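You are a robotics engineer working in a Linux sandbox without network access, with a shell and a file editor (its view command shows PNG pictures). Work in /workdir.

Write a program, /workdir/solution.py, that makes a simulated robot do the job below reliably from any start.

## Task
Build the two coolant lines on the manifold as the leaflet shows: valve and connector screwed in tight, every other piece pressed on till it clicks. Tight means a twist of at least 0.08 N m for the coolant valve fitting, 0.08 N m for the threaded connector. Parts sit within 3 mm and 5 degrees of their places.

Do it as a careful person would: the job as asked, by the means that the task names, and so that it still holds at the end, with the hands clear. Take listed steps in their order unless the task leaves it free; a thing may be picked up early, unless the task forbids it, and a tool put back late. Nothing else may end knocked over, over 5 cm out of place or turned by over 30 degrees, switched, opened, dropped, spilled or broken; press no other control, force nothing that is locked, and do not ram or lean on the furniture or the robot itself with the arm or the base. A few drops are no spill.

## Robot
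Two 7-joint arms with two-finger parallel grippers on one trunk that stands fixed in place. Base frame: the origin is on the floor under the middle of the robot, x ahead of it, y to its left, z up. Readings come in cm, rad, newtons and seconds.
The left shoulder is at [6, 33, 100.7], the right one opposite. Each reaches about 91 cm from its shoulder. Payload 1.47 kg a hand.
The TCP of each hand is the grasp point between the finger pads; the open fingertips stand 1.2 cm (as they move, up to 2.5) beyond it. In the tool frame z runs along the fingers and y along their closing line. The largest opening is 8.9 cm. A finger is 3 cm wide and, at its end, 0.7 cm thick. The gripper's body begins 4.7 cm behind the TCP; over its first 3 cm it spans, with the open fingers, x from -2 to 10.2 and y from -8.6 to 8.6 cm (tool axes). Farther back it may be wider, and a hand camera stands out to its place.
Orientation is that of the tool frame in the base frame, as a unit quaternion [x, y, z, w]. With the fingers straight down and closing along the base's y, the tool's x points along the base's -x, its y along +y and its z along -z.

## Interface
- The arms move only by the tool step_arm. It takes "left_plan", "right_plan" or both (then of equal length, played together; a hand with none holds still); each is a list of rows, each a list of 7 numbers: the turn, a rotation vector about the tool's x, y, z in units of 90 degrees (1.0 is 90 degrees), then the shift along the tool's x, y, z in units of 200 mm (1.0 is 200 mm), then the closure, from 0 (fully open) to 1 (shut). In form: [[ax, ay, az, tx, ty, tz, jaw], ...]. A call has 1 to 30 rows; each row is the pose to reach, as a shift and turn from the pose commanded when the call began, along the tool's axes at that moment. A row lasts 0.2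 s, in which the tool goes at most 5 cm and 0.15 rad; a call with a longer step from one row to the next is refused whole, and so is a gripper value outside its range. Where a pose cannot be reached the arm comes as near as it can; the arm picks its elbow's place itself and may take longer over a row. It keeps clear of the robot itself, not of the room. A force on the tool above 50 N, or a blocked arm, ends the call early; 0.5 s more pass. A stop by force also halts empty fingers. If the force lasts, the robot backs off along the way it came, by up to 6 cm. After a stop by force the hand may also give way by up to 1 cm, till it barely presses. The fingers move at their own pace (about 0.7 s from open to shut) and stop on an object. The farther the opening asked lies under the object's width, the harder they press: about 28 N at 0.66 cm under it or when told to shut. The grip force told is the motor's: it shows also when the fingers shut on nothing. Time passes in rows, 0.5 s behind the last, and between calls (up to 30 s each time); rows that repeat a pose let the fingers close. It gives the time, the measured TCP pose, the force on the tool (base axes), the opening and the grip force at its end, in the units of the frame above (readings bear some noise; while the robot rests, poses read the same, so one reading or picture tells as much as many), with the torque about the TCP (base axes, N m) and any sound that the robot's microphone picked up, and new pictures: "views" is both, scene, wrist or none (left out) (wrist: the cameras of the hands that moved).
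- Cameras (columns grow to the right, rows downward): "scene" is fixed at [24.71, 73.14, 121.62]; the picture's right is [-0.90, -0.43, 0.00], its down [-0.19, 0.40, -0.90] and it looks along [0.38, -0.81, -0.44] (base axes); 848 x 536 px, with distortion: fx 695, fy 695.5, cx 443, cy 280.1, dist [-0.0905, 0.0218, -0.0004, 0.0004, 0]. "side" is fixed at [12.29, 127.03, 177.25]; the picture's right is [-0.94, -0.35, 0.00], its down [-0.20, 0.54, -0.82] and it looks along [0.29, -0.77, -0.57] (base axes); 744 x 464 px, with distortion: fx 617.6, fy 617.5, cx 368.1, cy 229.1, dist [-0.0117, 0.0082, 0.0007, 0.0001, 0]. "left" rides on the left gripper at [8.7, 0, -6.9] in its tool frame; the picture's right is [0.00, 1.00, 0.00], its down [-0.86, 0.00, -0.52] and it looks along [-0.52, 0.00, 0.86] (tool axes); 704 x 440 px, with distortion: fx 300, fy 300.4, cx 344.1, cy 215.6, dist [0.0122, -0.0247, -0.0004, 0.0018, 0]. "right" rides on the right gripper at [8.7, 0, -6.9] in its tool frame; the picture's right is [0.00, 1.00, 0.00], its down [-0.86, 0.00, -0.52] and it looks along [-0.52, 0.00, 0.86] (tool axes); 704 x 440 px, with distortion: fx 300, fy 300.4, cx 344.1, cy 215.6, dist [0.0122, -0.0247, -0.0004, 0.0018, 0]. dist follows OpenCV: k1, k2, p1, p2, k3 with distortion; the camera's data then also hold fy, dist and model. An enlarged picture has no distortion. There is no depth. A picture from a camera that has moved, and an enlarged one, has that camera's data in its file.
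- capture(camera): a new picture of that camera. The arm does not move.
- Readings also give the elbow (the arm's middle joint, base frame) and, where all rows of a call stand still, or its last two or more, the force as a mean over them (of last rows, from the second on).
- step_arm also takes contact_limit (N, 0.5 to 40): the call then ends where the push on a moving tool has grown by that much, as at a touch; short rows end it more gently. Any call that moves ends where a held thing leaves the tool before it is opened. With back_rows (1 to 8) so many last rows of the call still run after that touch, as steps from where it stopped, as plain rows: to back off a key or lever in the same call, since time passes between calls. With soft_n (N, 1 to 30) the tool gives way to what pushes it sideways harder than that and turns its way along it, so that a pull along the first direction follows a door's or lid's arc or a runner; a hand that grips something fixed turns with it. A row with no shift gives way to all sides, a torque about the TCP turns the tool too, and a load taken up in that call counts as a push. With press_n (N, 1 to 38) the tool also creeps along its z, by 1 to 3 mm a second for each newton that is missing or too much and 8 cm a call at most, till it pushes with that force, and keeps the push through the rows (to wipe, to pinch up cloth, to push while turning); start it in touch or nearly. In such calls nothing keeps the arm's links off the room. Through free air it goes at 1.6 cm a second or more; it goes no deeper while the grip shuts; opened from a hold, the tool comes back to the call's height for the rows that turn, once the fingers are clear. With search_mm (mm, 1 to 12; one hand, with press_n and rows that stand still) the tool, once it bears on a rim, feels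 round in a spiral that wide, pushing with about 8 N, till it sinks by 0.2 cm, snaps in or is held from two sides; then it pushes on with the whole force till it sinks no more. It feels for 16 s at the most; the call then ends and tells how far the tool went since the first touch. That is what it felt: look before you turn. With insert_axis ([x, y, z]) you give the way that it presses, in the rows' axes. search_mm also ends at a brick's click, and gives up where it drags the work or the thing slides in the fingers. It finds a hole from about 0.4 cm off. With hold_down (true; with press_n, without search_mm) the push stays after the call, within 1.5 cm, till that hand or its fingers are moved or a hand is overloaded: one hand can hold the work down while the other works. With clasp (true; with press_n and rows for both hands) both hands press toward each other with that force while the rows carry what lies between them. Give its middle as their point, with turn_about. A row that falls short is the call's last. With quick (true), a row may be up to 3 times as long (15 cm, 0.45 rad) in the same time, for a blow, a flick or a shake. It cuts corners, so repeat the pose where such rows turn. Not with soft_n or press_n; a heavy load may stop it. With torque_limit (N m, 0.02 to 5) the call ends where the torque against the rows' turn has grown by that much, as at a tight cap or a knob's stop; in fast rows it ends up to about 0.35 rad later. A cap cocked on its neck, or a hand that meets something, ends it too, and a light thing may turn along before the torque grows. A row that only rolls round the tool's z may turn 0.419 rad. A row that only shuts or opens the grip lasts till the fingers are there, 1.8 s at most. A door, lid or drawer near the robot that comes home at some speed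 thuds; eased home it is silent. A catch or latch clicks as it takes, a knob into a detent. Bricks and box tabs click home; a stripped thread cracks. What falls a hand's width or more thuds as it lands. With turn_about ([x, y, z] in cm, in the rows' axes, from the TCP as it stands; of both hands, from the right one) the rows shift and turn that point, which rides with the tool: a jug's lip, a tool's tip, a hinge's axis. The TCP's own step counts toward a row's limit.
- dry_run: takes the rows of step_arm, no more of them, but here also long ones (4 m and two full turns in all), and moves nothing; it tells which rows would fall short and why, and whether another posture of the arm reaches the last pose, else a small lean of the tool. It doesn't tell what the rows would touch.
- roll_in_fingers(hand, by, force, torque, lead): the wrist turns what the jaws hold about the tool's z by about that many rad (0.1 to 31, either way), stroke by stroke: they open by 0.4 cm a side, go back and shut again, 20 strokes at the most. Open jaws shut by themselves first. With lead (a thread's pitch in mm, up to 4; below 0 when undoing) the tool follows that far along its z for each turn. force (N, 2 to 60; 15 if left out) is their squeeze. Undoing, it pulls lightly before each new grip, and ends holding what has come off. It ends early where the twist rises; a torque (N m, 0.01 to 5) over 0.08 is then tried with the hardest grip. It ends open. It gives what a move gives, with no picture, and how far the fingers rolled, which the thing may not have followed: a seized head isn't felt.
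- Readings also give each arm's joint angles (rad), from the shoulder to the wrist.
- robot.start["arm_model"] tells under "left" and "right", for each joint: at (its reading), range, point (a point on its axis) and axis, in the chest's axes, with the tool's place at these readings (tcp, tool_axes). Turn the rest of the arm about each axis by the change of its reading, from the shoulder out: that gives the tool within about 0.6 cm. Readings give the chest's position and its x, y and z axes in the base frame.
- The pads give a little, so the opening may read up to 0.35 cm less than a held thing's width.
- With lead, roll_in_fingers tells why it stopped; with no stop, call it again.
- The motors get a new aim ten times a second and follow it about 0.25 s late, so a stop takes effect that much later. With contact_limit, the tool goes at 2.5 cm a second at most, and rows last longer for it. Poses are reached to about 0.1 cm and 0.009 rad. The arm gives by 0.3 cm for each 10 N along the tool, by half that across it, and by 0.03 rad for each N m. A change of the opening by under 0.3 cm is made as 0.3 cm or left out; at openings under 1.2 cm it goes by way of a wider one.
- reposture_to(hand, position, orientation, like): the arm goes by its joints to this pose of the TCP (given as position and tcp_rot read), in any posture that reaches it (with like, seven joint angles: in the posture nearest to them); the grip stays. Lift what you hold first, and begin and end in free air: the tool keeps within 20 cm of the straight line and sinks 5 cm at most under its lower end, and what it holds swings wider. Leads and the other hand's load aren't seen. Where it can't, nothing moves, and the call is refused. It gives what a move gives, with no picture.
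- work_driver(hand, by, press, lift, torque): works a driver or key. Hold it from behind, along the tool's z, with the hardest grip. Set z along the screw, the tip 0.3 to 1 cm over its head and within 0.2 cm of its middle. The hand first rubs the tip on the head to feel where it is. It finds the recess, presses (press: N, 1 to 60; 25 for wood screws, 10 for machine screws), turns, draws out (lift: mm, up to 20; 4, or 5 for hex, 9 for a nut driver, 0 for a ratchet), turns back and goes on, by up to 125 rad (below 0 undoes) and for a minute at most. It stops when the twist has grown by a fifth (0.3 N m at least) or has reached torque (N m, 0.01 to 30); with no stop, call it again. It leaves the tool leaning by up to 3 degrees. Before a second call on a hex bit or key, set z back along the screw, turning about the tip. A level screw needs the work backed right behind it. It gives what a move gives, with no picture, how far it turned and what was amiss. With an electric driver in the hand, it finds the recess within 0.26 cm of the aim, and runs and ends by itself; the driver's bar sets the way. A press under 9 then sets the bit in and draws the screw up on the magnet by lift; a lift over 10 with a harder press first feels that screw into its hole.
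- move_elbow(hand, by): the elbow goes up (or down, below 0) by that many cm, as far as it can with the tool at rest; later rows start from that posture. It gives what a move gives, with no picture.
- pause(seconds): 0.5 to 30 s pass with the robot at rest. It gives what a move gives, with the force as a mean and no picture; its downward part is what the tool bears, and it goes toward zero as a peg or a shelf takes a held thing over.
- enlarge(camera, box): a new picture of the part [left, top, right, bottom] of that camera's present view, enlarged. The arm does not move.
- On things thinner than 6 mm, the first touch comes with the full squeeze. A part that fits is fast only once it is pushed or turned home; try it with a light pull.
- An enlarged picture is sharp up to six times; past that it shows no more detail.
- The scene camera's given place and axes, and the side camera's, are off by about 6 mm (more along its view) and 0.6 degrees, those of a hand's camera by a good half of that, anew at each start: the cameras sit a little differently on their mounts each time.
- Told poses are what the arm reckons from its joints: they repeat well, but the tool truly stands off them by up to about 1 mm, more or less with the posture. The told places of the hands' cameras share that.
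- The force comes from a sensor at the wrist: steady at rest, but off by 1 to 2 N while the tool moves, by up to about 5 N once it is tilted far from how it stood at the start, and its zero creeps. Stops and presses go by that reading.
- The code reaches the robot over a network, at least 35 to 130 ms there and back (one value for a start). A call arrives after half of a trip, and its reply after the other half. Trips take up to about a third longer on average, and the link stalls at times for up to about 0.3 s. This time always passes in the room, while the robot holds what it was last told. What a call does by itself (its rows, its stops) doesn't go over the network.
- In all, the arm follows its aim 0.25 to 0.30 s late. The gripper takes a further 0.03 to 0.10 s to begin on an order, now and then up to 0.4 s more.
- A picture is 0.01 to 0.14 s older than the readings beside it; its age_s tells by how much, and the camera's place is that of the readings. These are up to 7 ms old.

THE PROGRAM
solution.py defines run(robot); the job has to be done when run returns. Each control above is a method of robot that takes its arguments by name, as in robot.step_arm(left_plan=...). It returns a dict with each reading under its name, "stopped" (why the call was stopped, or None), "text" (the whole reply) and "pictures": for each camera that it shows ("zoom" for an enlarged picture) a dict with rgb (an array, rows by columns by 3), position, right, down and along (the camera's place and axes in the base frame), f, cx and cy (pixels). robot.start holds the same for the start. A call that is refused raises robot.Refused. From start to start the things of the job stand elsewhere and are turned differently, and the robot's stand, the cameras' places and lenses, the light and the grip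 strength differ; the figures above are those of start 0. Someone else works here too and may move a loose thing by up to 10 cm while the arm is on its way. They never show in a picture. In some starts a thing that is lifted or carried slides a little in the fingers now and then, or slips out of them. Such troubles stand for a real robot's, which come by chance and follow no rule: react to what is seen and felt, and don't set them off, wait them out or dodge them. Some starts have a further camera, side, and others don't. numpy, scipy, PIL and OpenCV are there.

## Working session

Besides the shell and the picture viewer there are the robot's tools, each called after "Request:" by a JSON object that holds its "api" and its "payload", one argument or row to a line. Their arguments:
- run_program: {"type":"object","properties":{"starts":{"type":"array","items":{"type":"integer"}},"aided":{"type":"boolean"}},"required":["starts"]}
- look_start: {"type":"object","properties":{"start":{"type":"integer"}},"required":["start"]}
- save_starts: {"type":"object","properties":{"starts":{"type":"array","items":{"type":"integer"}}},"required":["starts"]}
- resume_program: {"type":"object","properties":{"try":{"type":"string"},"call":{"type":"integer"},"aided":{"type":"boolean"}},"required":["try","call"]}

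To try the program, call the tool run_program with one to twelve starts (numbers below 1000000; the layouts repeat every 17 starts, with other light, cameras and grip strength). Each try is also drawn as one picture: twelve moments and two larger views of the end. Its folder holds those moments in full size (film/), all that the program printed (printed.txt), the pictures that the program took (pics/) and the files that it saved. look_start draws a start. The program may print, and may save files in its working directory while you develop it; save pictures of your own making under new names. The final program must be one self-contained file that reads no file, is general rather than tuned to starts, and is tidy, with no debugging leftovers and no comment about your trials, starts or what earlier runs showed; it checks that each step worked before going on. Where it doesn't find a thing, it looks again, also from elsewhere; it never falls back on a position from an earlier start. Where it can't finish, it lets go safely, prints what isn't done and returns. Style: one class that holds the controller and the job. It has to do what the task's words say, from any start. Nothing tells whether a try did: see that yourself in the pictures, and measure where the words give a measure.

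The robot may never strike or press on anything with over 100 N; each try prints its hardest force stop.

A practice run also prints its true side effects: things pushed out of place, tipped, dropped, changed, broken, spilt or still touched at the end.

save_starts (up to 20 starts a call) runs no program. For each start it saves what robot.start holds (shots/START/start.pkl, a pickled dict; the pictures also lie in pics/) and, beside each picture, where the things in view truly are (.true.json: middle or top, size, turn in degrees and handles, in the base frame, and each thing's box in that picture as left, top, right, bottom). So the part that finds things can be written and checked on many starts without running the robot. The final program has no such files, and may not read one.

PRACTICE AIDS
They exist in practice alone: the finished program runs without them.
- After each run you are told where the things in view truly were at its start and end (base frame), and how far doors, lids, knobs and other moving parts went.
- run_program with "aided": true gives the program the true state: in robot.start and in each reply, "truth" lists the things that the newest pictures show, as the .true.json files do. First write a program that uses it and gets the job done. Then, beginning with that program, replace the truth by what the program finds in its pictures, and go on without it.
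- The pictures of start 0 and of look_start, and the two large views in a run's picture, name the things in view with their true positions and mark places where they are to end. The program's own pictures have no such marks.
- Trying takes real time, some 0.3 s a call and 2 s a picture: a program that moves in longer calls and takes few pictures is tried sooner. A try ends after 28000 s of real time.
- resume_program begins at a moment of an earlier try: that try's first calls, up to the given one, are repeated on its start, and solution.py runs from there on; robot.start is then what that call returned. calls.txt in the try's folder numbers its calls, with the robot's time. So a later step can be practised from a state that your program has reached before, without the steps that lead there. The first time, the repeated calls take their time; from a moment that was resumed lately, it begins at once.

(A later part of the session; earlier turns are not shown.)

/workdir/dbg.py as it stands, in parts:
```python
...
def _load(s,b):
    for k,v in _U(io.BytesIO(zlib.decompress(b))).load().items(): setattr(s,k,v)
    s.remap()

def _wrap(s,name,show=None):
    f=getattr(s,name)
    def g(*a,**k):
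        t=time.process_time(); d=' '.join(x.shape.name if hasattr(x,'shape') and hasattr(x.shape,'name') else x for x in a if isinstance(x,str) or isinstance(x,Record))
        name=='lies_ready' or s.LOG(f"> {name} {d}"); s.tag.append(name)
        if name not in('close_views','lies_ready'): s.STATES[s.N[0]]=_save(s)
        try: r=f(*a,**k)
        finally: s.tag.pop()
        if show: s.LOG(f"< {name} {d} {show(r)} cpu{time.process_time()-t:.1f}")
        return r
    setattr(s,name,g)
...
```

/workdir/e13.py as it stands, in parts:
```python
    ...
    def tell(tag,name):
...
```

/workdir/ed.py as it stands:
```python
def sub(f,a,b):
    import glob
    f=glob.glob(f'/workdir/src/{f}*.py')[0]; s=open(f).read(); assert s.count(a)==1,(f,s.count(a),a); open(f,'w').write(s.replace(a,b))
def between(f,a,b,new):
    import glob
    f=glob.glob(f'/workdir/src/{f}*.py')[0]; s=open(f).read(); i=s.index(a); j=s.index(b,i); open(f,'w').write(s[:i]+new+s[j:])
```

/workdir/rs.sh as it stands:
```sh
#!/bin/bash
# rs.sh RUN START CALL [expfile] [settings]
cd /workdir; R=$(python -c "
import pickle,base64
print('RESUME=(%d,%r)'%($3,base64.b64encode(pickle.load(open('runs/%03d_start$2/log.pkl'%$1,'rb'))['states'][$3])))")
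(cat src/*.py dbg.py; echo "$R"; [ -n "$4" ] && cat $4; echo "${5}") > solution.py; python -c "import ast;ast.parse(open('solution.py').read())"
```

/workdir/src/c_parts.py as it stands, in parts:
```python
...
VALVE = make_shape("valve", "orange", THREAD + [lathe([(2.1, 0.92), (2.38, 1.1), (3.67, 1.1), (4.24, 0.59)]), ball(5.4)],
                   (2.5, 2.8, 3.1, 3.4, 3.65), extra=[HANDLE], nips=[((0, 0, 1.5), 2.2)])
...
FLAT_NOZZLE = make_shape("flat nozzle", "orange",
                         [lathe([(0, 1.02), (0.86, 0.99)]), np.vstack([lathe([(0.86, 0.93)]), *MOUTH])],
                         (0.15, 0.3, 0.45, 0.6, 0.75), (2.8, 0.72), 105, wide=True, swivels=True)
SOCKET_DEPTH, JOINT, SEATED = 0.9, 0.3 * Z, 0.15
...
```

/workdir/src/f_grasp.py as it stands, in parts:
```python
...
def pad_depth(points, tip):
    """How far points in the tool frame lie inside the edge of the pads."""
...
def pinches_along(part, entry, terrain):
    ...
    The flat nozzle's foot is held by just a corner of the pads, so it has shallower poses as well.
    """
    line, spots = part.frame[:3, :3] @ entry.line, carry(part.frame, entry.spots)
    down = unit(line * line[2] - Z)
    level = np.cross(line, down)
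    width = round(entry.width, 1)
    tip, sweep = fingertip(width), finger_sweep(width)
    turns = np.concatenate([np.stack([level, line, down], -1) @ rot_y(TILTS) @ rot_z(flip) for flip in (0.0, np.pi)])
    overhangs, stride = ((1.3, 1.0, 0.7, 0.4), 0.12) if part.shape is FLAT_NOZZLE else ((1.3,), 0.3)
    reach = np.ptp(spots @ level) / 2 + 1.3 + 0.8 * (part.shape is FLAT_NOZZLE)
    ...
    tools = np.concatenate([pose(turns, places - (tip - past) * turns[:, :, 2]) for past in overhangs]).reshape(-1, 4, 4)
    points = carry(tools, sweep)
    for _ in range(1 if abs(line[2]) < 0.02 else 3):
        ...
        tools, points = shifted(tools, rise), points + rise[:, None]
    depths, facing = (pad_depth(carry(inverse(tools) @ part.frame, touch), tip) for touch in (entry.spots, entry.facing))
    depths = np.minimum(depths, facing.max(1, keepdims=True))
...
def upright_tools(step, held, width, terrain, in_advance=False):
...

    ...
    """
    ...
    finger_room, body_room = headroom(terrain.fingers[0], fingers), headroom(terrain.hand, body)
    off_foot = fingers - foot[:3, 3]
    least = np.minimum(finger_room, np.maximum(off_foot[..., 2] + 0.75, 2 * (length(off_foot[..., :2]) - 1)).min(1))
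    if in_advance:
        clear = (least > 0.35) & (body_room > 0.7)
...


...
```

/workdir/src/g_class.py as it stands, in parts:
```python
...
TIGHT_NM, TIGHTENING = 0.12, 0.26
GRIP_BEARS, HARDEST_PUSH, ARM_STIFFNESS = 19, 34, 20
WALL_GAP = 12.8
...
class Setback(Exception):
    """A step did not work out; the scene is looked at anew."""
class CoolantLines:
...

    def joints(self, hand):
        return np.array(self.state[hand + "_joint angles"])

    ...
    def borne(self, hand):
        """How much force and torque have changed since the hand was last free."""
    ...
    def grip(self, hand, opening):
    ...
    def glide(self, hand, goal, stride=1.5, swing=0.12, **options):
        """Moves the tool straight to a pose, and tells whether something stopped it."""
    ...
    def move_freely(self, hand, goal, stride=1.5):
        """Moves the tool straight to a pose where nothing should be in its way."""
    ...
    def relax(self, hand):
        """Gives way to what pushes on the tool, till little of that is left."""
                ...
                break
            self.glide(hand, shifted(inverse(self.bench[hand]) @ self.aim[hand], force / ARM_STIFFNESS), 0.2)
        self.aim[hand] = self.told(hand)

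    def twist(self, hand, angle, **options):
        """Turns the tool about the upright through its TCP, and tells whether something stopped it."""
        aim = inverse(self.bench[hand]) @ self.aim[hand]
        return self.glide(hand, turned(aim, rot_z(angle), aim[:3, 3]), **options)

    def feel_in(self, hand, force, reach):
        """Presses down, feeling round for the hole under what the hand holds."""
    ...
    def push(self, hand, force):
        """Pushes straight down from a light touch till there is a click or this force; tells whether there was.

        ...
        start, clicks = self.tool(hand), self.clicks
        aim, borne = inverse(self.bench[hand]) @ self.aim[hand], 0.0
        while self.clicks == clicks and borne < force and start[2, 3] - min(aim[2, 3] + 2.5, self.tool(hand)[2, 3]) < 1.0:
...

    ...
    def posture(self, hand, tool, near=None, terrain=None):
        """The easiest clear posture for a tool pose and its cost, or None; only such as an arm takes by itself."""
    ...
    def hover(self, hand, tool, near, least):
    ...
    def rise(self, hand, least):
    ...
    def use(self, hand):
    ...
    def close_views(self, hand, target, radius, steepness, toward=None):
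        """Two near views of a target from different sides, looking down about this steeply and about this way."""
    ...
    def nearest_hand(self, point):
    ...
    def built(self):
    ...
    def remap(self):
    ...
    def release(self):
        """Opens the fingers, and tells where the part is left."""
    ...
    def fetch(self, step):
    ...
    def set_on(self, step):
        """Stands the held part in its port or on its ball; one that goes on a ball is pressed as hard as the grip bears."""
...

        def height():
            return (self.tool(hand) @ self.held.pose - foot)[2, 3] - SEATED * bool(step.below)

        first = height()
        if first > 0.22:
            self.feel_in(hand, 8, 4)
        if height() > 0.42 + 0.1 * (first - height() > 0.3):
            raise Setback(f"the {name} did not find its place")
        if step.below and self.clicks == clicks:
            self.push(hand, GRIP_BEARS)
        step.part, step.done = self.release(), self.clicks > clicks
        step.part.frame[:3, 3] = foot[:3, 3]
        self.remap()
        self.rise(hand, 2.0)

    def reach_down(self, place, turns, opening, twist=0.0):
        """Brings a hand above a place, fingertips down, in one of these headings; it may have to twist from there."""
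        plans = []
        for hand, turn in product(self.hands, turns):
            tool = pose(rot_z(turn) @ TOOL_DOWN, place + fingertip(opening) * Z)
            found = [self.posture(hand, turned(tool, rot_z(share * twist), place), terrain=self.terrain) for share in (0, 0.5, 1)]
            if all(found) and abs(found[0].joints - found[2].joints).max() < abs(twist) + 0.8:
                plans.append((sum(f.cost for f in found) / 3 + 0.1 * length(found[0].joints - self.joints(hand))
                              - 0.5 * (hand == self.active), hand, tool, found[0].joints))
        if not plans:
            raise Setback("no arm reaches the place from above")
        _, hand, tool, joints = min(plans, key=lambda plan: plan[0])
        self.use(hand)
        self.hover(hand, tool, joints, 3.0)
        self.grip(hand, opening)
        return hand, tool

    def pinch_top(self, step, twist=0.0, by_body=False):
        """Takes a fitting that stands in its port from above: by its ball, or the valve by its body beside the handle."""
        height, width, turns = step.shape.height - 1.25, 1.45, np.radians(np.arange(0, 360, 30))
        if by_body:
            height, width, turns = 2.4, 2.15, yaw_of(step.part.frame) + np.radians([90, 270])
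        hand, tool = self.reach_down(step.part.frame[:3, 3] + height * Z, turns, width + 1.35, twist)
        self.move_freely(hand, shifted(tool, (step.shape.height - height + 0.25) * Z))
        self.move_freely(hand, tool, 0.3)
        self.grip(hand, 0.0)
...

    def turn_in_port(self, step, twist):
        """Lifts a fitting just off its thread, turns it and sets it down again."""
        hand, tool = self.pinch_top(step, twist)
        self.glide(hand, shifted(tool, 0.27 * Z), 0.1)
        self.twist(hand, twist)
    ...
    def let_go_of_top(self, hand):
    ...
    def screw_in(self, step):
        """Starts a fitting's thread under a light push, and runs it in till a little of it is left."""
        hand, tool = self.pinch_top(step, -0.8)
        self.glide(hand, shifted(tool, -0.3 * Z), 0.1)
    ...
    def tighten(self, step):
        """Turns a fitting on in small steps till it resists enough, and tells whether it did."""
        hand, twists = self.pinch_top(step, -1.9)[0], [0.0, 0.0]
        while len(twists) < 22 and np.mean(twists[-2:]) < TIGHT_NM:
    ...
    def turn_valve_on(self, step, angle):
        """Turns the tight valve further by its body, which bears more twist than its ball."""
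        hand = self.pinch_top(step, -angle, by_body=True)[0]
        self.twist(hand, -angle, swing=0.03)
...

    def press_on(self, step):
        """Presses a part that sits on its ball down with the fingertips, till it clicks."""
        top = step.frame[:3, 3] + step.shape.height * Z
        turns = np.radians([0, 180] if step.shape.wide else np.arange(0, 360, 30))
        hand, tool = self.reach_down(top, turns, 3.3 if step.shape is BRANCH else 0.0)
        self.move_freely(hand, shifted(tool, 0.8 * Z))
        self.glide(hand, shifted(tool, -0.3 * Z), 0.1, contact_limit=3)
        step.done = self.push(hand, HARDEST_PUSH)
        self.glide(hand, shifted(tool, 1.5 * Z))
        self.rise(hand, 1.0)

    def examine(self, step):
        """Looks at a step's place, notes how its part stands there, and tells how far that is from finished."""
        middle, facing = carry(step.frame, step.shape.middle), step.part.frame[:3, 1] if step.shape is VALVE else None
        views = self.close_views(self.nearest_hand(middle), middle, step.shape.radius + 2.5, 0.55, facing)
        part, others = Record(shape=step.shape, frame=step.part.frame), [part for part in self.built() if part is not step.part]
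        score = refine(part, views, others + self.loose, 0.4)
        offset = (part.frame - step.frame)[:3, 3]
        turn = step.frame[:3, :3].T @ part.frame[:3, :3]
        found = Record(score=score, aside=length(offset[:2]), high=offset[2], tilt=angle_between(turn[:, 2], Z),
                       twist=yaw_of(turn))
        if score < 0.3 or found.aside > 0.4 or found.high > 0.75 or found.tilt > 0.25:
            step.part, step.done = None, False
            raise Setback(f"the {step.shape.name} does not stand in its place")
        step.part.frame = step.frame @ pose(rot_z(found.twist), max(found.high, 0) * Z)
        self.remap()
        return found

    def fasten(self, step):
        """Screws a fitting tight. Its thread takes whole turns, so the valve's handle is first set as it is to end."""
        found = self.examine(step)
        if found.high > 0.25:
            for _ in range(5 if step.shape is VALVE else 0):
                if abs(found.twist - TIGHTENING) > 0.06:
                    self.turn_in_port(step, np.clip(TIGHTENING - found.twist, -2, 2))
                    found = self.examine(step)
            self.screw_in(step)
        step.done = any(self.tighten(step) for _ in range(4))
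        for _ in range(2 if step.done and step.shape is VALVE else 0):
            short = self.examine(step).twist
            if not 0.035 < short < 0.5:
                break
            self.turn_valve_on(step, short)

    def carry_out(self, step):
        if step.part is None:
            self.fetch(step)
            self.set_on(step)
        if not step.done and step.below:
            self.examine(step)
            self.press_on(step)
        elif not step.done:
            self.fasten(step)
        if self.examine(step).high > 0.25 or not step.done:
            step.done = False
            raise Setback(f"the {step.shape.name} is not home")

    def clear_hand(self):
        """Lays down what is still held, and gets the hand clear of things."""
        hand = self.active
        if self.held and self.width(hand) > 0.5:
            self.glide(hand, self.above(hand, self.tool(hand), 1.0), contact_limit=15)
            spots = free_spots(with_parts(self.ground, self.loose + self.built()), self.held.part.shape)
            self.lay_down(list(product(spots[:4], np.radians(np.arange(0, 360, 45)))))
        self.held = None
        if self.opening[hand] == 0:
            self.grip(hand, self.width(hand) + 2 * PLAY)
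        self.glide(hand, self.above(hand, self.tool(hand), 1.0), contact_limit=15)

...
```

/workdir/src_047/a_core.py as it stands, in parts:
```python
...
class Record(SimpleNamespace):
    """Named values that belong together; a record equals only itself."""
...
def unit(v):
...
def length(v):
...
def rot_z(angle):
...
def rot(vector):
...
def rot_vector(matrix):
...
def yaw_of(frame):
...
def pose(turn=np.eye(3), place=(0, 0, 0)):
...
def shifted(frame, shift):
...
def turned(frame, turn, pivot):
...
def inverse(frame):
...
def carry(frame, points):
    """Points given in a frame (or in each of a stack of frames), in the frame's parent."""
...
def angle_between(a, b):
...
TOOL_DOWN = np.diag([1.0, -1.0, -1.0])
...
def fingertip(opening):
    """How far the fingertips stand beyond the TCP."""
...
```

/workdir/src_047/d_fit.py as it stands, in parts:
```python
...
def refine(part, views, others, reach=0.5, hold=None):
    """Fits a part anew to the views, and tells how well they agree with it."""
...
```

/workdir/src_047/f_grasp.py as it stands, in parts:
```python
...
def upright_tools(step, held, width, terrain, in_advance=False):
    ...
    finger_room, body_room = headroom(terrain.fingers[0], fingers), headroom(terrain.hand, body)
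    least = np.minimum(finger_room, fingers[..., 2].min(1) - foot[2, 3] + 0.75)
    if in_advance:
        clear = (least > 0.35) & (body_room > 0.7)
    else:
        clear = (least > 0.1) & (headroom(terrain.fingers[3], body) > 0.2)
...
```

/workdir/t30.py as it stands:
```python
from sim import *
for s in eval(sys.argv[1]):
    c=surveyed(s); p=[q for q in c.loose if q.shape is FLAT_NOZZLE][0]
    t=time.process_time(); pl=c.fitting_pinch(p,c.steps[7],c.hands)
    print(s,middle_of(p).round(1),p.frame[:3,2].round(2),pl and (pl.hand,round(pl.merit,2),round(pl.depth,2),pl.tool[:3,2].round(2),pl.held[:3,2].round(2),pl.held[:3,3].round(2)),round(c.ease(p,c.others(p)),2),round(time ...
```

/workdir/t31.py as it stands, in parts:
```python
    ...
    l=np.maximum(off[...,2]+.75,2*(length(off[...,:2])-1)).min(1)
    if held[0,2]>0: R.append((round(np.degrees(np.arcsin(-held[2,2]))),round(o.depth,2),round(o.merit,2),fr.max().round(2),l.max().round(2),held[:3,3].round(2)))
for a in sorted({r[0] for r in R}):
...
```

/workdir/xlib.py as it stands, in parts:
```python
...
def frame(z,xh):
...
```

```bash
cd /workdir && sed -i 's/if held\[0,2\]>0:/if held[0,2]<0 and held[2,2]<-0.2:/; s/round(o.depth,2),round(o.merit,2),fr.max().round(2),l.max().round(2)/*map(float,np.round([o.depth,o.merit,fr.max(),l.max()],2))/; s/\[:3\]\])/[:8]])/' t31.py; python t31.py
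```

```text
482
15 [(0.33, 1.53, -1.86, 0.05, array([-1.03,  0.  ,  1.53])), (0.35, 1.58, -1.84, 0.05, array([-1.  ,  0.  ,  1.54])), (0.37, 1.64, -1.81, 0.05, array([-0.98,  0.  ,  1.56])), (0.28, 1.42, -1.91, 0.05, array([-1.07,  0.  ,  1.5 ])), (0.39, 1.69, -1.79, 0.05, array([-0.96,  0.  ,  1.57])), (0.44, 1.86, -1.74, 0.04, array([-0.92,  0.  ,  1.59])), (0.46, 1.92, -1.72, 0.04, array([-0.9 ,  0.  ,  1.61])), (0.48, 1.97, -1.69, 0.04, array([-0.87,  0.  ,  1.62]))]
27 [(0.41, 1.74, -1.72, 0.01, array([-0.96,  0.  ,  1.55])), (0.5, 1.97, -1.6, 0.01, array([-0.86,  0.  ,  1.63])), (0.6, 2.27, -1.48, 0.01, array([-0.77,  0.  ,  1.72])), (0.37, 1.58, -1.83, 0.01, array([-1.  ,  0.  ,  1.51])), (0.46, 1.88, -1.65, 0.01, array([-0.9,  0. ,  1.6])), (0.56, 2.17, -1.53, 0.01, array([-0.81,  0.  ,  1.68])), (0.43, 1.78, -1.7, 0.01, array([-0.94,  0.  ,  1.56])), (0.52, 2.02, -1.58, 0.01, array([-0.85,  0.  ,  1.65]))]
40 [(0.43, 1.73, -1.27, 0.02, array([-0.95,  0.  ,  1.43])), (0.5, 1.97, -0.83, 0.02, array([-0.88,  0.  ,  1.53])), (0.43, 1.72, -1.28, 0.02, array([-0.96,  0.  ,  1.42])), (0.5, 1.96, -0.84, 0.02, array([-0.89,  0.  ,  1.53])), (0.42, 1.71, -1.29, 0.02, array([-0.96,  0.  ,  1.42])), (0.5, 1.95, -0.84, 0.02, array([-0.89,  0.  ,  1.52])), (0.42, 1.7, -1.29, 0.02, array([-0.96,  0.  ,  1.41])), (0.49, 1.94, -0.85, 0.02, array([-0.89,  0.  ,  1.52]))]
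```

```bash
cd /workdir && python - <<'E'
from ed import *
between('f','    overhangs, stride =','    points = carry(tools, sweep)','''    lifts, stride = ((0, 0.15, 0.3, 0.45), 0.12) if part.shape is FLAT_NOZZLE else ((0,), 0.3)
    reach = np.ptp(spots @ level) / 2 + 1.3
    sideways = np.linspace(-reach, reach, 2 * int(reach / stride) + 1)[:, None, None] * level
    tools = pose(turns, spots.mean(0) + sideways - (tip - 1.3) * turns[:, :, 2]).reshape(-1, 4, 4)
''')
sub('f','''    depths, facing = (pad_depth''','''    tools = np.concatenate([shifted(tools, -lift * down) for lift in lifts])
    points = carry(tools, sweep)
    depths, facing = (pad_depth''')
between('f','    off_foot = fingers','    if in_advance:','''    least = np.minimum(finger_room, fingers[..., 2].min(1) - foot[2, 3] + 0.75)
    if step.shape is FLAT_NOZZLE:  # The pads may pass the bead below, but not close round it.
        least = finger_room = np.full(len(tools), 0.3 - pad_depth(carry(held, -0.8 * Z), fingertip(width)))
''')
E
sed -i 's/^for a in sorted.*/for a in [27,40]:/' t31.py; python t31.py;  export OMP_NUM_THREADS=1 OPENBLAS_NUM_THREADS=1; python t30.py 'range(17)'
```

```text
461
27 [(0.36, 1.74, -0.06, 0.14, array([-0.5 ,  0.  ,  2.36])), (0.38, 1.78, -0.17, 0.12, array([-0.6 ,  0.  ,  2.28])), (0.31, 1.56, -0.33, 0.05, array([-0.79,  0.  ,  2.31])), (0.49, 2.06, -0.58, 0.04, array([-0.5 ,  0.  ,  2.17])), (0.36, 1.6, -0.45, 0.04, array([-0.88,  0.  ,  2.23])), (0.51, 2.12, -0.7, 0.03, array([-0.59,  0.  ,  2.08])), (0.37, 1.65, -0.57, 0.03, array([-0.97,  0.  ,  2.14])), (0.41, 1.87, -0.29, 0.02, array([-0.69,  0.  ,  2.2 ]))]
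40 [(0.29, 1.43, 0.66, 0.26, array([-0.75,  0.  ,  2.5 ])), (0.41, 1.8, 0.38, 0.25, array([-0.63,  0.  ,  2.42])), (0.33, 1.55, 0.22, 0.23, array([-0.82,  0.  ,  2.4 ])), (0.34, 1.56, 0.1, 0.2, array([-0.89,  0.  ,  2.3 ])), (0.34, 1.51, -0.01, 0.18, array([-0.96,  0.  ,  2.2 ])), (0.42, 1.82, 0.26, 0.13, array([-0.7 ,  0.  ,  2.32])), (0.35, 1.54, -0.13, 0.12, array([-1.03,  0.  ,  2.1 ])), (0.42, 1.83, 0.14, 0.1, array([-0.77,  0.  ,  2.22]))]
0 [-7.2  5.7  0.9] [-0.36 -0.9  -0.24] ('left', np.float64(2.12), np.float64(0.54), array([ 0.3 ,  0.76, -0.57]), array([-0.75,  0.  , -0.66]), array([-0.73,  0.  ,  2.05])) 2.42 0.8
1 [-6.   5.   0.8] [ 0.18  0.95 -0.24] ('left', np.float64(1.71), np.float64(0.38), array([-0.15, -0.81, -0.57]), array([-0.75, -0.  , -0.66]), array([-0.76, -0.  ,  2.37])) 2.68 0.7
2 [ 9.9 -7.7  0.8] [ 0.73 -0.63 -0.27] None 2.58 0.8
3 [6.8 1.  0.8] [ 0.84  0.47 -0.28] None -inf 0.3
4 [  7.5 -13.5   0.9] [-0.94  0.25 -0.22] None 2.43 0.7
5 [  8.2 -10.    0.8] [ 0.9   0.34 -0.26] None 2.67 0.8
6 [-5.4 -5.7  1. ] [ 0.17  0.98 -0.08] None 2.4 0.5
7 [-10.5  12.1   0.9] [-0.96  0.06 -0.26] ('right', np.float64(2.01), np.float64(0.5), array([ 0.82, -0.05, -0.57]), array([ 0.76, -0.  , -0.64]), array([0.66, 0.  , 2.14])) 2.67 0.9
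8 [10.4 -1.6  1. ] [-0.96 -0.14 -0.24] None 2.65 0.9
9 [4.7 8.7 1. ] [ 0.46 -0.86 -0.23] None 2.61 0.7
10 [ 12.4 -17.6   1. ] [-0.84  0.49 -0.24] None 2.57 0.8
11 [  5.5 -21.5   1.8] [-0.77 -0.59 -0.24] None 2.05 0.4
12 [ 15.  -27.4   0.8] [-0.54  0.8  -0.26] None 2.44 0.5
13 [  9.  -14.    0.9] [ 0.66  0.71 -0.25] None 2.45 0.6
14 [ 11.8 -21.7   1. ] [ 0.17 -0.96 -0.24] None 2.43 0.9
15 [-5.6  0.8  0.8] [ 0.96  0.08 -0.29] None 1.45 0.6
16 [ -3.1 -30.4   1. ] [ 1.   -0.04 -0.09] None 1.73 0.4
```

```bash
cd /workdir && python - <<'E'
from ed import *
sub('g','''    def joints(self, hand):''','''    def aimed(self, hand):
        return inverse(self.bench[hand]) @ self.aim[hand]

    def joints(self, hand):''')
sub('g','shifted(inverse(self.bench[hand]) @ self.aim[hand], force / ARM_STIFFNESS), 0.2)','shifted(self.aimed(hand), force / ARM_STIFFNESS), 0.2)')
sub('g','''        aim = inverse(self.bench[hand]) @ self.aim[hand]
        return self.glide(hand, turned(aim, rot_z(angle), aim[:3, 3]), **options)
''','''        return self.glide(hand, turned(self.aimed(hand), rot_z(angle), self.aimed(hand)[:3, 3]), **options)

    def lead(self, hand, goal):
        """Takes the fingertips to a pose against a resistance. The arm gives, so its aim is led on by what is missing."""
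        aim, tip = goal, fingertip(self.width(hand)) * Z
        for _ in range(6):
            self.glide(hand, aim, 0.25, 0.08)
            miss = carry(goal, tip) - carry(self.tool(hand), tip)
            if length(miss[:2]) < 0.025 or length(self.borne(hand)[:3]) > 12:
                break
            aim = shifted(aim, miss * [0.8, 0.8, 0])

    def settle(self, hand, level):
        """Lowers the tool to a level under a light push, and gives way to the side where a ball guides it."""
        for _ in range(10):
            force = self.borne(hand)[:3]
            if self.tool(hand)[2, 3] < level and force[2] > 3:
                break
            shift = np.clip((force - SEATING_PUSH * Z) / ARM_STIFFNESS, -0.15, 0.15)
            self.glide(hand, shifted(self.aimed(hand), shift), 0.1)
''')
sub('g','aim, borne = inverse(self.bench[hand]) @ self.aim[hand], 0.0','aim, borne = self.aimed(hand), 0.0')
sub('g','GRIP_BEARS, HARDEST_PUSH, ARM_STIFFNESS = 19, 34, 20','SEATING_PUSH, GRIP_BEARS, HARDEST_PUSH, ARM_STIFFNESS = 7, 20, 34, 20\nASKEW, MOST_ASKEW = np.radians([2.5, 4.3])')
between('g','        def height():','    def turn_in_port(','''        def height():
            return (self.tool(hand) - goal)[2, 3] - SEATED * bool(step.below)

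        first = height()
        if step.below:
            self.settle(hand, goal[2, 3] + SEATED + 0.12)
        if height() > 0.22:
            self.feel_in(hand, 8, 4)
        if height() > 0.42 + 0.1 * (first - height() > 0.3):
            raise Setback(f"the {name} did not find its place")
        if step.shape.swivels and self.clicks == clicks:
            self.push(hand, GRIP_BEARS)
        self.relax(hand)
        step.part, step.fast = self.release(), self.clicks > clicks
        step.part.frame[:3, 3] = foot[:3, 3]
        self.remap()
        self.rise(hand, 2.0)

    def reach_down(self, frame, headings, opening, turn):
        """Brings a hand above a frame with its fingers along the frame's axis, in one of these headings.

        It has to be able to make a turn, given as a rotation vector, from there.
        """
        plans = []
        for hand, heading in product(self.hands, headings):
            tool = frame @ pose(rot_z(heading) @ TOOL_DOWN, fingertip(opening) * Z)
            found = [self.posture(hand, turned(tool, rot(share * turn), frame[:3, 3]), terrain=self.terrain)
                     for share in (0, 0.5, 1)]
            if all(found) and abs(found[0].joints - found[2].joints).max() < length(turn) + 0.8:
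                plans.append((sum(f.cost for f in found) / 3 + 0.1 * length(found[0].joints - self.joints(hand))
                              - (hand == self.active), hand, tool, found[0].joints))
        if not plans:
            raise Setback("no arm reaches the place from above")
        _, hand, tool, joints = min(plans, key=lambda plan: plan[0])
        self.use(hand)
        self.hover(hand, tool, joints, 3.0)
        self.grip(hand, opening)
        return hand, tool

    def pinch_top(self, step, turn, by_body=False):
        """Takes a part that stands in its place from above: by its crown, or the valve by its body beside the handle."""
        shape, axis = step.shape, step.part.frame[:3, 2]
        (height, width), headings = shape.crown, (0, 180) if shape.wide else range(0, 360, 30)
        if by_body:
            height, width, headings = 2.4, 2.15, (90, 270)
        hand, tool = self.reach_down(shifted(step.part.frame, height * axis), np.radians(headings), width + 1.35, turn)
        self.move_freely(hand, shifted(tool, (shape.height - height + 0.25) * axis))
        self.move_freely(hand, tool, 0.3)
        self.grip(hand, 0.0)
        if abs(self.width(hand) - width) > 0.3:
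            raise Setback(f"the fingers did not close on the {shape.name}")
        return hand, tool

''')
sub('g','self.pinch_top(step, twist)\n','self.pinch_top(step, twist * Z)\n')
sub('g','self.pinch_top(step, -0.8)','self.pinch_top(step, -0.8 * Z)')
sub('g','self.pinch_top(step, -1.9)','self.pinch_top(step, -1.9 * Z)')
sub('g','self.pinch_top(step, -angle, by_body','self.pinch_top(step, -angle * Z, by_body')
between('g','    def press_on(self, step):','    def fasten(','''    def press_on(self, step):
        """Takes a part on its ball from above, turns it as it is to stand and, if it is not yet fast, presses it home."""
        stands = step.part.frame
        turn = rot_vector(step.frame[:3, :3] @ stands[:3, :3].T)
        hand = self.pinch_top(step, turn)[0]
        self.lead(hand, turned(self.tool(hand), rot(turn), carry(stands, JOINT)))
        step.fast = step.fast or self.push(hand, HARDEST_PUSH)
        self.let_go_of_top(hand)
        step.part.frame = step.frame

    def examine(self, step):
        """Looks at a step's place, notes how its part stands there, and tells how far that is from finished."""
        shape, middle = step.shape, carry(step.frame, step.shape.middle)
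        facing = step.part.frame[:3, 1] if shape is VALVE else None
        views = self.close_views(self.nearest_hand(middle), middle, shape.radius + 2.5, 0.55, facing)
        others, starts = [part for part in self.built() + self.loose if part is not step.part], [step.part.frame]
        if shape.swivels:
            starts += [step.frame @ turned(pose(rot_z(twist)), rot(0.35 * lean), JOINT) for lean in (X, -X, Y, -Y)
                       for twist in np.radians([0, 60, 120] if shape.wide else [0])]
        trials = [Record(shape=shape, frame=frame) for frame in starts]
        scores = [refine(trial, views, others, 0.4) for trial in trials]
        seen = inverse(step.frame) @ trials[int(np.argmax(scores))].frame
        offset, tilt = carry(seen, JOINT) - JOINT, angle_between(seen[:3, 2], Z)
        lean = rot(tilt * unit(np.cross(Z, seen[:3, 2])))
        twist = yaw_of(lean.T @ seen[:3, :3])
        if shape is not VALVE:
            twist = shape.wide * ((twist + np.pi / 2) % np.pi - np.pi / 2)
        if max(scores) < 0.3 or length(offset[:2]) > 0.4 or offset[2] > 0.75 or tilt > (0.7 if shape.swivels else 0.25):
            step.part, step.fast = None, False
            raise Setback(f"the {shape.name} does not stand in its place")
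        stands = turned(pose(rot_z(twist)), lean if shape.swivels else np.eye(3), JOINT)
        step.part.frame = step.frame @ shifted(stands, max(offset[2], 0) * Z)
        self.remap()
        return Record(score=max(scores), aside=length(offset[:2]), high=offset[2], tilt=tilt, twist=twist, askew=np.hypot(tilt, twist))

''')
between('g','    def fasten(','    def clear_hand(','''    def fasten(self, step):
        """Screws a fitting tight. Its thread takes whole turns, so the valve's handle is first set as it is to end."""
        found = self.examine(step)
        if found.high > 0.25:
            for _ in range(5 if step.shape is VALVE else 0):
                if abs(found.twist - TIGHTENING) > 0.06:
                    self.turn_in_port(step, np.clip(TIGHTENING - found.twist, -2, 2))
                    found = self.examine(step)
            self.screw_in(step)
        step.fast = any(self.tighten(step) for _ in range(4))
        found = self.examine(step)
        for _ in range(2):
            if step.fast and 0.035 < found.twist < 0.5:
                self.turn_valve_on(step, found.twist)
                found = self.examine(step)
        return found

    def click_on(self, step):
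        """Presses a part on till it clicks, and aims a nozzle till it stands as it should."""
        found = self.examine(step)
        for _ in range(5):
            if not step.fast or step.shape.swivels and found.askew > ASKEW:
                self.press_on(step)
                found = self.examine(step)
        return found

    def carry_out(self, step):
        step.done = False
        if step.part is None:
            self.fetch(step)
            self.set_on(step)
        found = self.click_on(step) if step.below else self.fasten(step)
        step.fast &= found.high < 0.25
        if not step.fast:
            raise Setback(f"the {step.shape.name} is not home")
        if step.shape.swivels and found.askew > MOST_ASKEW:
            raise Setback(f"the {step.shape.name} stands askew")
        step.done = True

''')
E
python - <<'E'
s=open('/workdir/dbg.py').read()
s=s.replace("    s.remap()\n\ndef _wrap","    s.remap()\n    for st in s.steps:\n        if not hasattr(st,'fast'): st.fast=st.done\n\ndef _wrap")
s=s.replace("def _wrap(s,name","""def tell(s,tag,name):
    import builtins
    h=s.active; T=s.robot.capture(camera=h)['truth']
    m=f"{tag} {[(t['name'][:5],*t['centre'],t['yaw'],t['tilt']) for t in T if any(n in t['name'] for n in name.split()) and t['centre'][2]>75.5]} w{s.width(h)} F{s.borne(h)}"
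    builtins.print(m); s.LOG('TRUTH '+m)
def _wrap(s,name""")
open('/workdir/dbg.py','w').write(s)
E
cat > e14.py <<'E'
def EXP(s,robot):
    import builtins
    ex=s.examine
    def examine(st):
        r=ex(st); tell(s,'ex '+' '.join(f'{np.degrees(v):.1f}' for v in(r.tilt,r.twist)),st.shape.name.split()[0].replace('short','hose').replace('long','hose')); return r
    s.examine=examine
    st=s.steps[3]; s.set_on(st); s.carry_out(st)
    h=s.pinch_top(st,-0.2*Z)[0]
    for a in(-0.04,-0.04,-0.04,0.04,0.04): s.twist(h,a); tell(s,a,'branch conn')
    s.let_go_of_top(h); s.examine(st)
    for st in s.steps[4:7]: s.carry_out(st)
E
./rs.sh 45 2 534 e14.py; grep -n "set_on\|carry_out" runs/045_start2/trace.txt | cut -c1-60
```

```text
151:[210] > carry_out valve
170:[233] > set_on valve
297:[365] > carry_out connector
318:[390] > set_on connector
373:[448] > carry_out short hose
391:[469] > set_on short hose
433:[513] > carry_out branch
453:[534] > set_on branch
482:[569] > carry_out round nozzle
501:[588] > set_on round nozzle
528:[614] > carry_out round nozzle
571:[654] > set_on round nozzle
595:[678] > carry_out long hose
613:[697] > set_on long hose
658:[745] > carry_out flat nozzle
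678:[765] > set_on flat nozzle
730:[837] > carry_out flat nozzle
768:[899] > carry_out flat nozzle
```

Request:
{"api": "resume_program", "payload": {
  "try": "045_start2",
  "call": 534,
  "aided": true
}}

```text
start 2: the program ran to its end; ended at 1598 s after 290 calls; force stops 0; side effects: none; picture: runs/048_start2/film.png
truly, at the start (base frame, cm): coolant valve fitting middle [74.0, 21.5, 72.9], turned -178.0 degrees; threaded connector middle [56.1, -3.8, 73.0], turned -156.0 degrees; short hose piece middle [62.5, -9.6, 73.0], turned -134.0 degrees; two-way branch middle [67.1, 5.6, 73.2], turned -179.0 degrees; round nozzle middle [50.4, -7.4, 72.8], turned -168.0 degrees; round nozzle middle [60.7, -21.9, 73.8], turned 33.0 degrees; long hose piece middle [74.2, -14.6, 73.0], turned -159.0 degrees; flat nozzle middle [71.9, -7.4, 72.8], turned 49.0 degrees; knurled chuck nut middle [58.2, 36.7, 74.3], turned -90.0 degrees; hose board middle [62.0, 22.7, 73.0], turned -90.0 degrees; depth stop middle [64.8, 36.7, 74.5], turned -90.0 degrees; chuck parts board middle [64.0, 36.7, 73.2], turned -90.0 degrees; long steel blank middle [70.6, 36.7, 77.2], turned -90.0 degrees; hose board middle [60.0, -20.5, 73.0], turned -93.0 degrees
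truly, at the end (base frame, cm): coolant valve fitting middle [61.5, 3.8, 77.4], turned -90.0 degrees; threaded connector middle [62.0, -3.4, 76.5], turned 96.0 degrees; short hose piece middle [62.0, -3.4, 79.6], turned 116.0 degrees; two-way branch middle [62.0, -3.4, 83.1], turned 85.0 degrees; round nozzle middle [62.2, -1.4, 86.0], turned -158.0 degrees; round nozzle middle [61.8, -5.4, 86.0], turned -173.0 degrees; long hose piece middle [62.0, 3.8, 83.1], turned 145.0 degrees; flat nozzle middle [62.2, 22.3, 73.8], turned 89.0 degrees; hose board middle [62.0, 22.7, 73.0], turned -90.0 degrees; hose board middle [60.0, -20.5, 73.0], turned -93.0 degrees; coolant line leaflet middle [86.9, -1.7, 86.7], turned -92.0 degrees; knurled chuck nut middle [58.2, 36.7, 74.3], turned -90.0 degrees; depth stop middle [64.8, 36.7, 74.5], turned -90.0 degrees; chuck parts board middle [64.0, 36.7, 73.2], turned -90.0 degrees; long steel blank middle [70.6, 36.7, 77.2], turned -90.0 degrees; spares box middle [62.0, -37.8, 74.2], turned 4.0 degrees
ex 0.3 -2.9 [('two-w', 62.0, -3.4, 83.2, 87.0, 0)] w8.88 F[-0.1  -0.4  -0.7  -0.01 -0.14  0.06]
ex 0.4 0.5 [('two-w', 62.0, -3.4, 83.1, 90.0, 0)] w8.88 F[-0.2  -0.    0.7   0.02 -0.01 -0.01]
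-0.04 [('threa', 62.0, -3.4, 76.5, 99.0, 0), ('two-w', 62.0, -3.4, 83.1, 88.0, 0)] w1.12 F[-2.   -1.5   0.3  -0.01  0.09  0.15]
-0.04 [('threa', 62.0, -3.4, 76.5, 97.0, 0), ('two-w', 62.0, -3.4, 83.1, 86.0, 0)] w1.12 F[-1.   -1.    0.2   0.    0.    0.14]
-0.04 [('threa', 62.0, -3.4, 76.5, 95.0, 0), ('two-w', 62.0, -3.4, 83.1, 84.0, 0)] w1.12 F[-0.7  -0.8   0.    0.04 -0.02  0.14]
0.04 [('threa', 62.0, -3.4, 76.5, 95.0, 0), ('two-w', 62.0, -3.4, 83.1, 85.0, 0)] w1.12 F[-0.1  -0.3  -0.1   0.07 -0.01 -0.15]
0.04 [('threa', 62.0, -3.4, 76.5, 97.0, 0), ('two-w', 62.0, -3.4, 83.1, 87.0, 0)] w1.12 F[ 0.   -0.1  -0.2   0.03  0.02 -0.16]
ex 0.3 -2.8 [('two-w', 62.0, -3.4, 83.1, 87.0, 0)] w8.84 F[-0.    0.5  -0.2  -0.05 -0.04 -0.06]
ex 0.9 0.0 [('round', 61.9, -5.4, 86.0, -172.0, 1)] w8.88 F[ 0.2  -0.2   0.4  -0.21  0.02  0.19]
ex 0.7 0.0 [('round', 62.2, -1.4, 86.0, -158.0, 0), ('round', 61.8, -5.4, 86.0, -173.0, 0)] w8.88 F[ 0.3  -0.2   0.5  -0.16  0.09  0.14]
ex 0.3 -0.0 [('short', 62.0, -3.4, 79.6, 116.0, 0), ('long ', 62.0, 3.8, 83.2, 145.0, 0)] w8.84 F[ 0.2  -0.9   0.4   0.07  0.06  0.09]
ex 0.3 -0.0 [('short', 62.0, -3.4, 79.6, 116.0, 0), ('long ', 62.0, 3.8, 83.1, 145.0, 0)] w8.88 F[-0.2   0.1   0.1   0.03 -0.01 -0.14]
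calls 810 clock 1598 cpu 30
```

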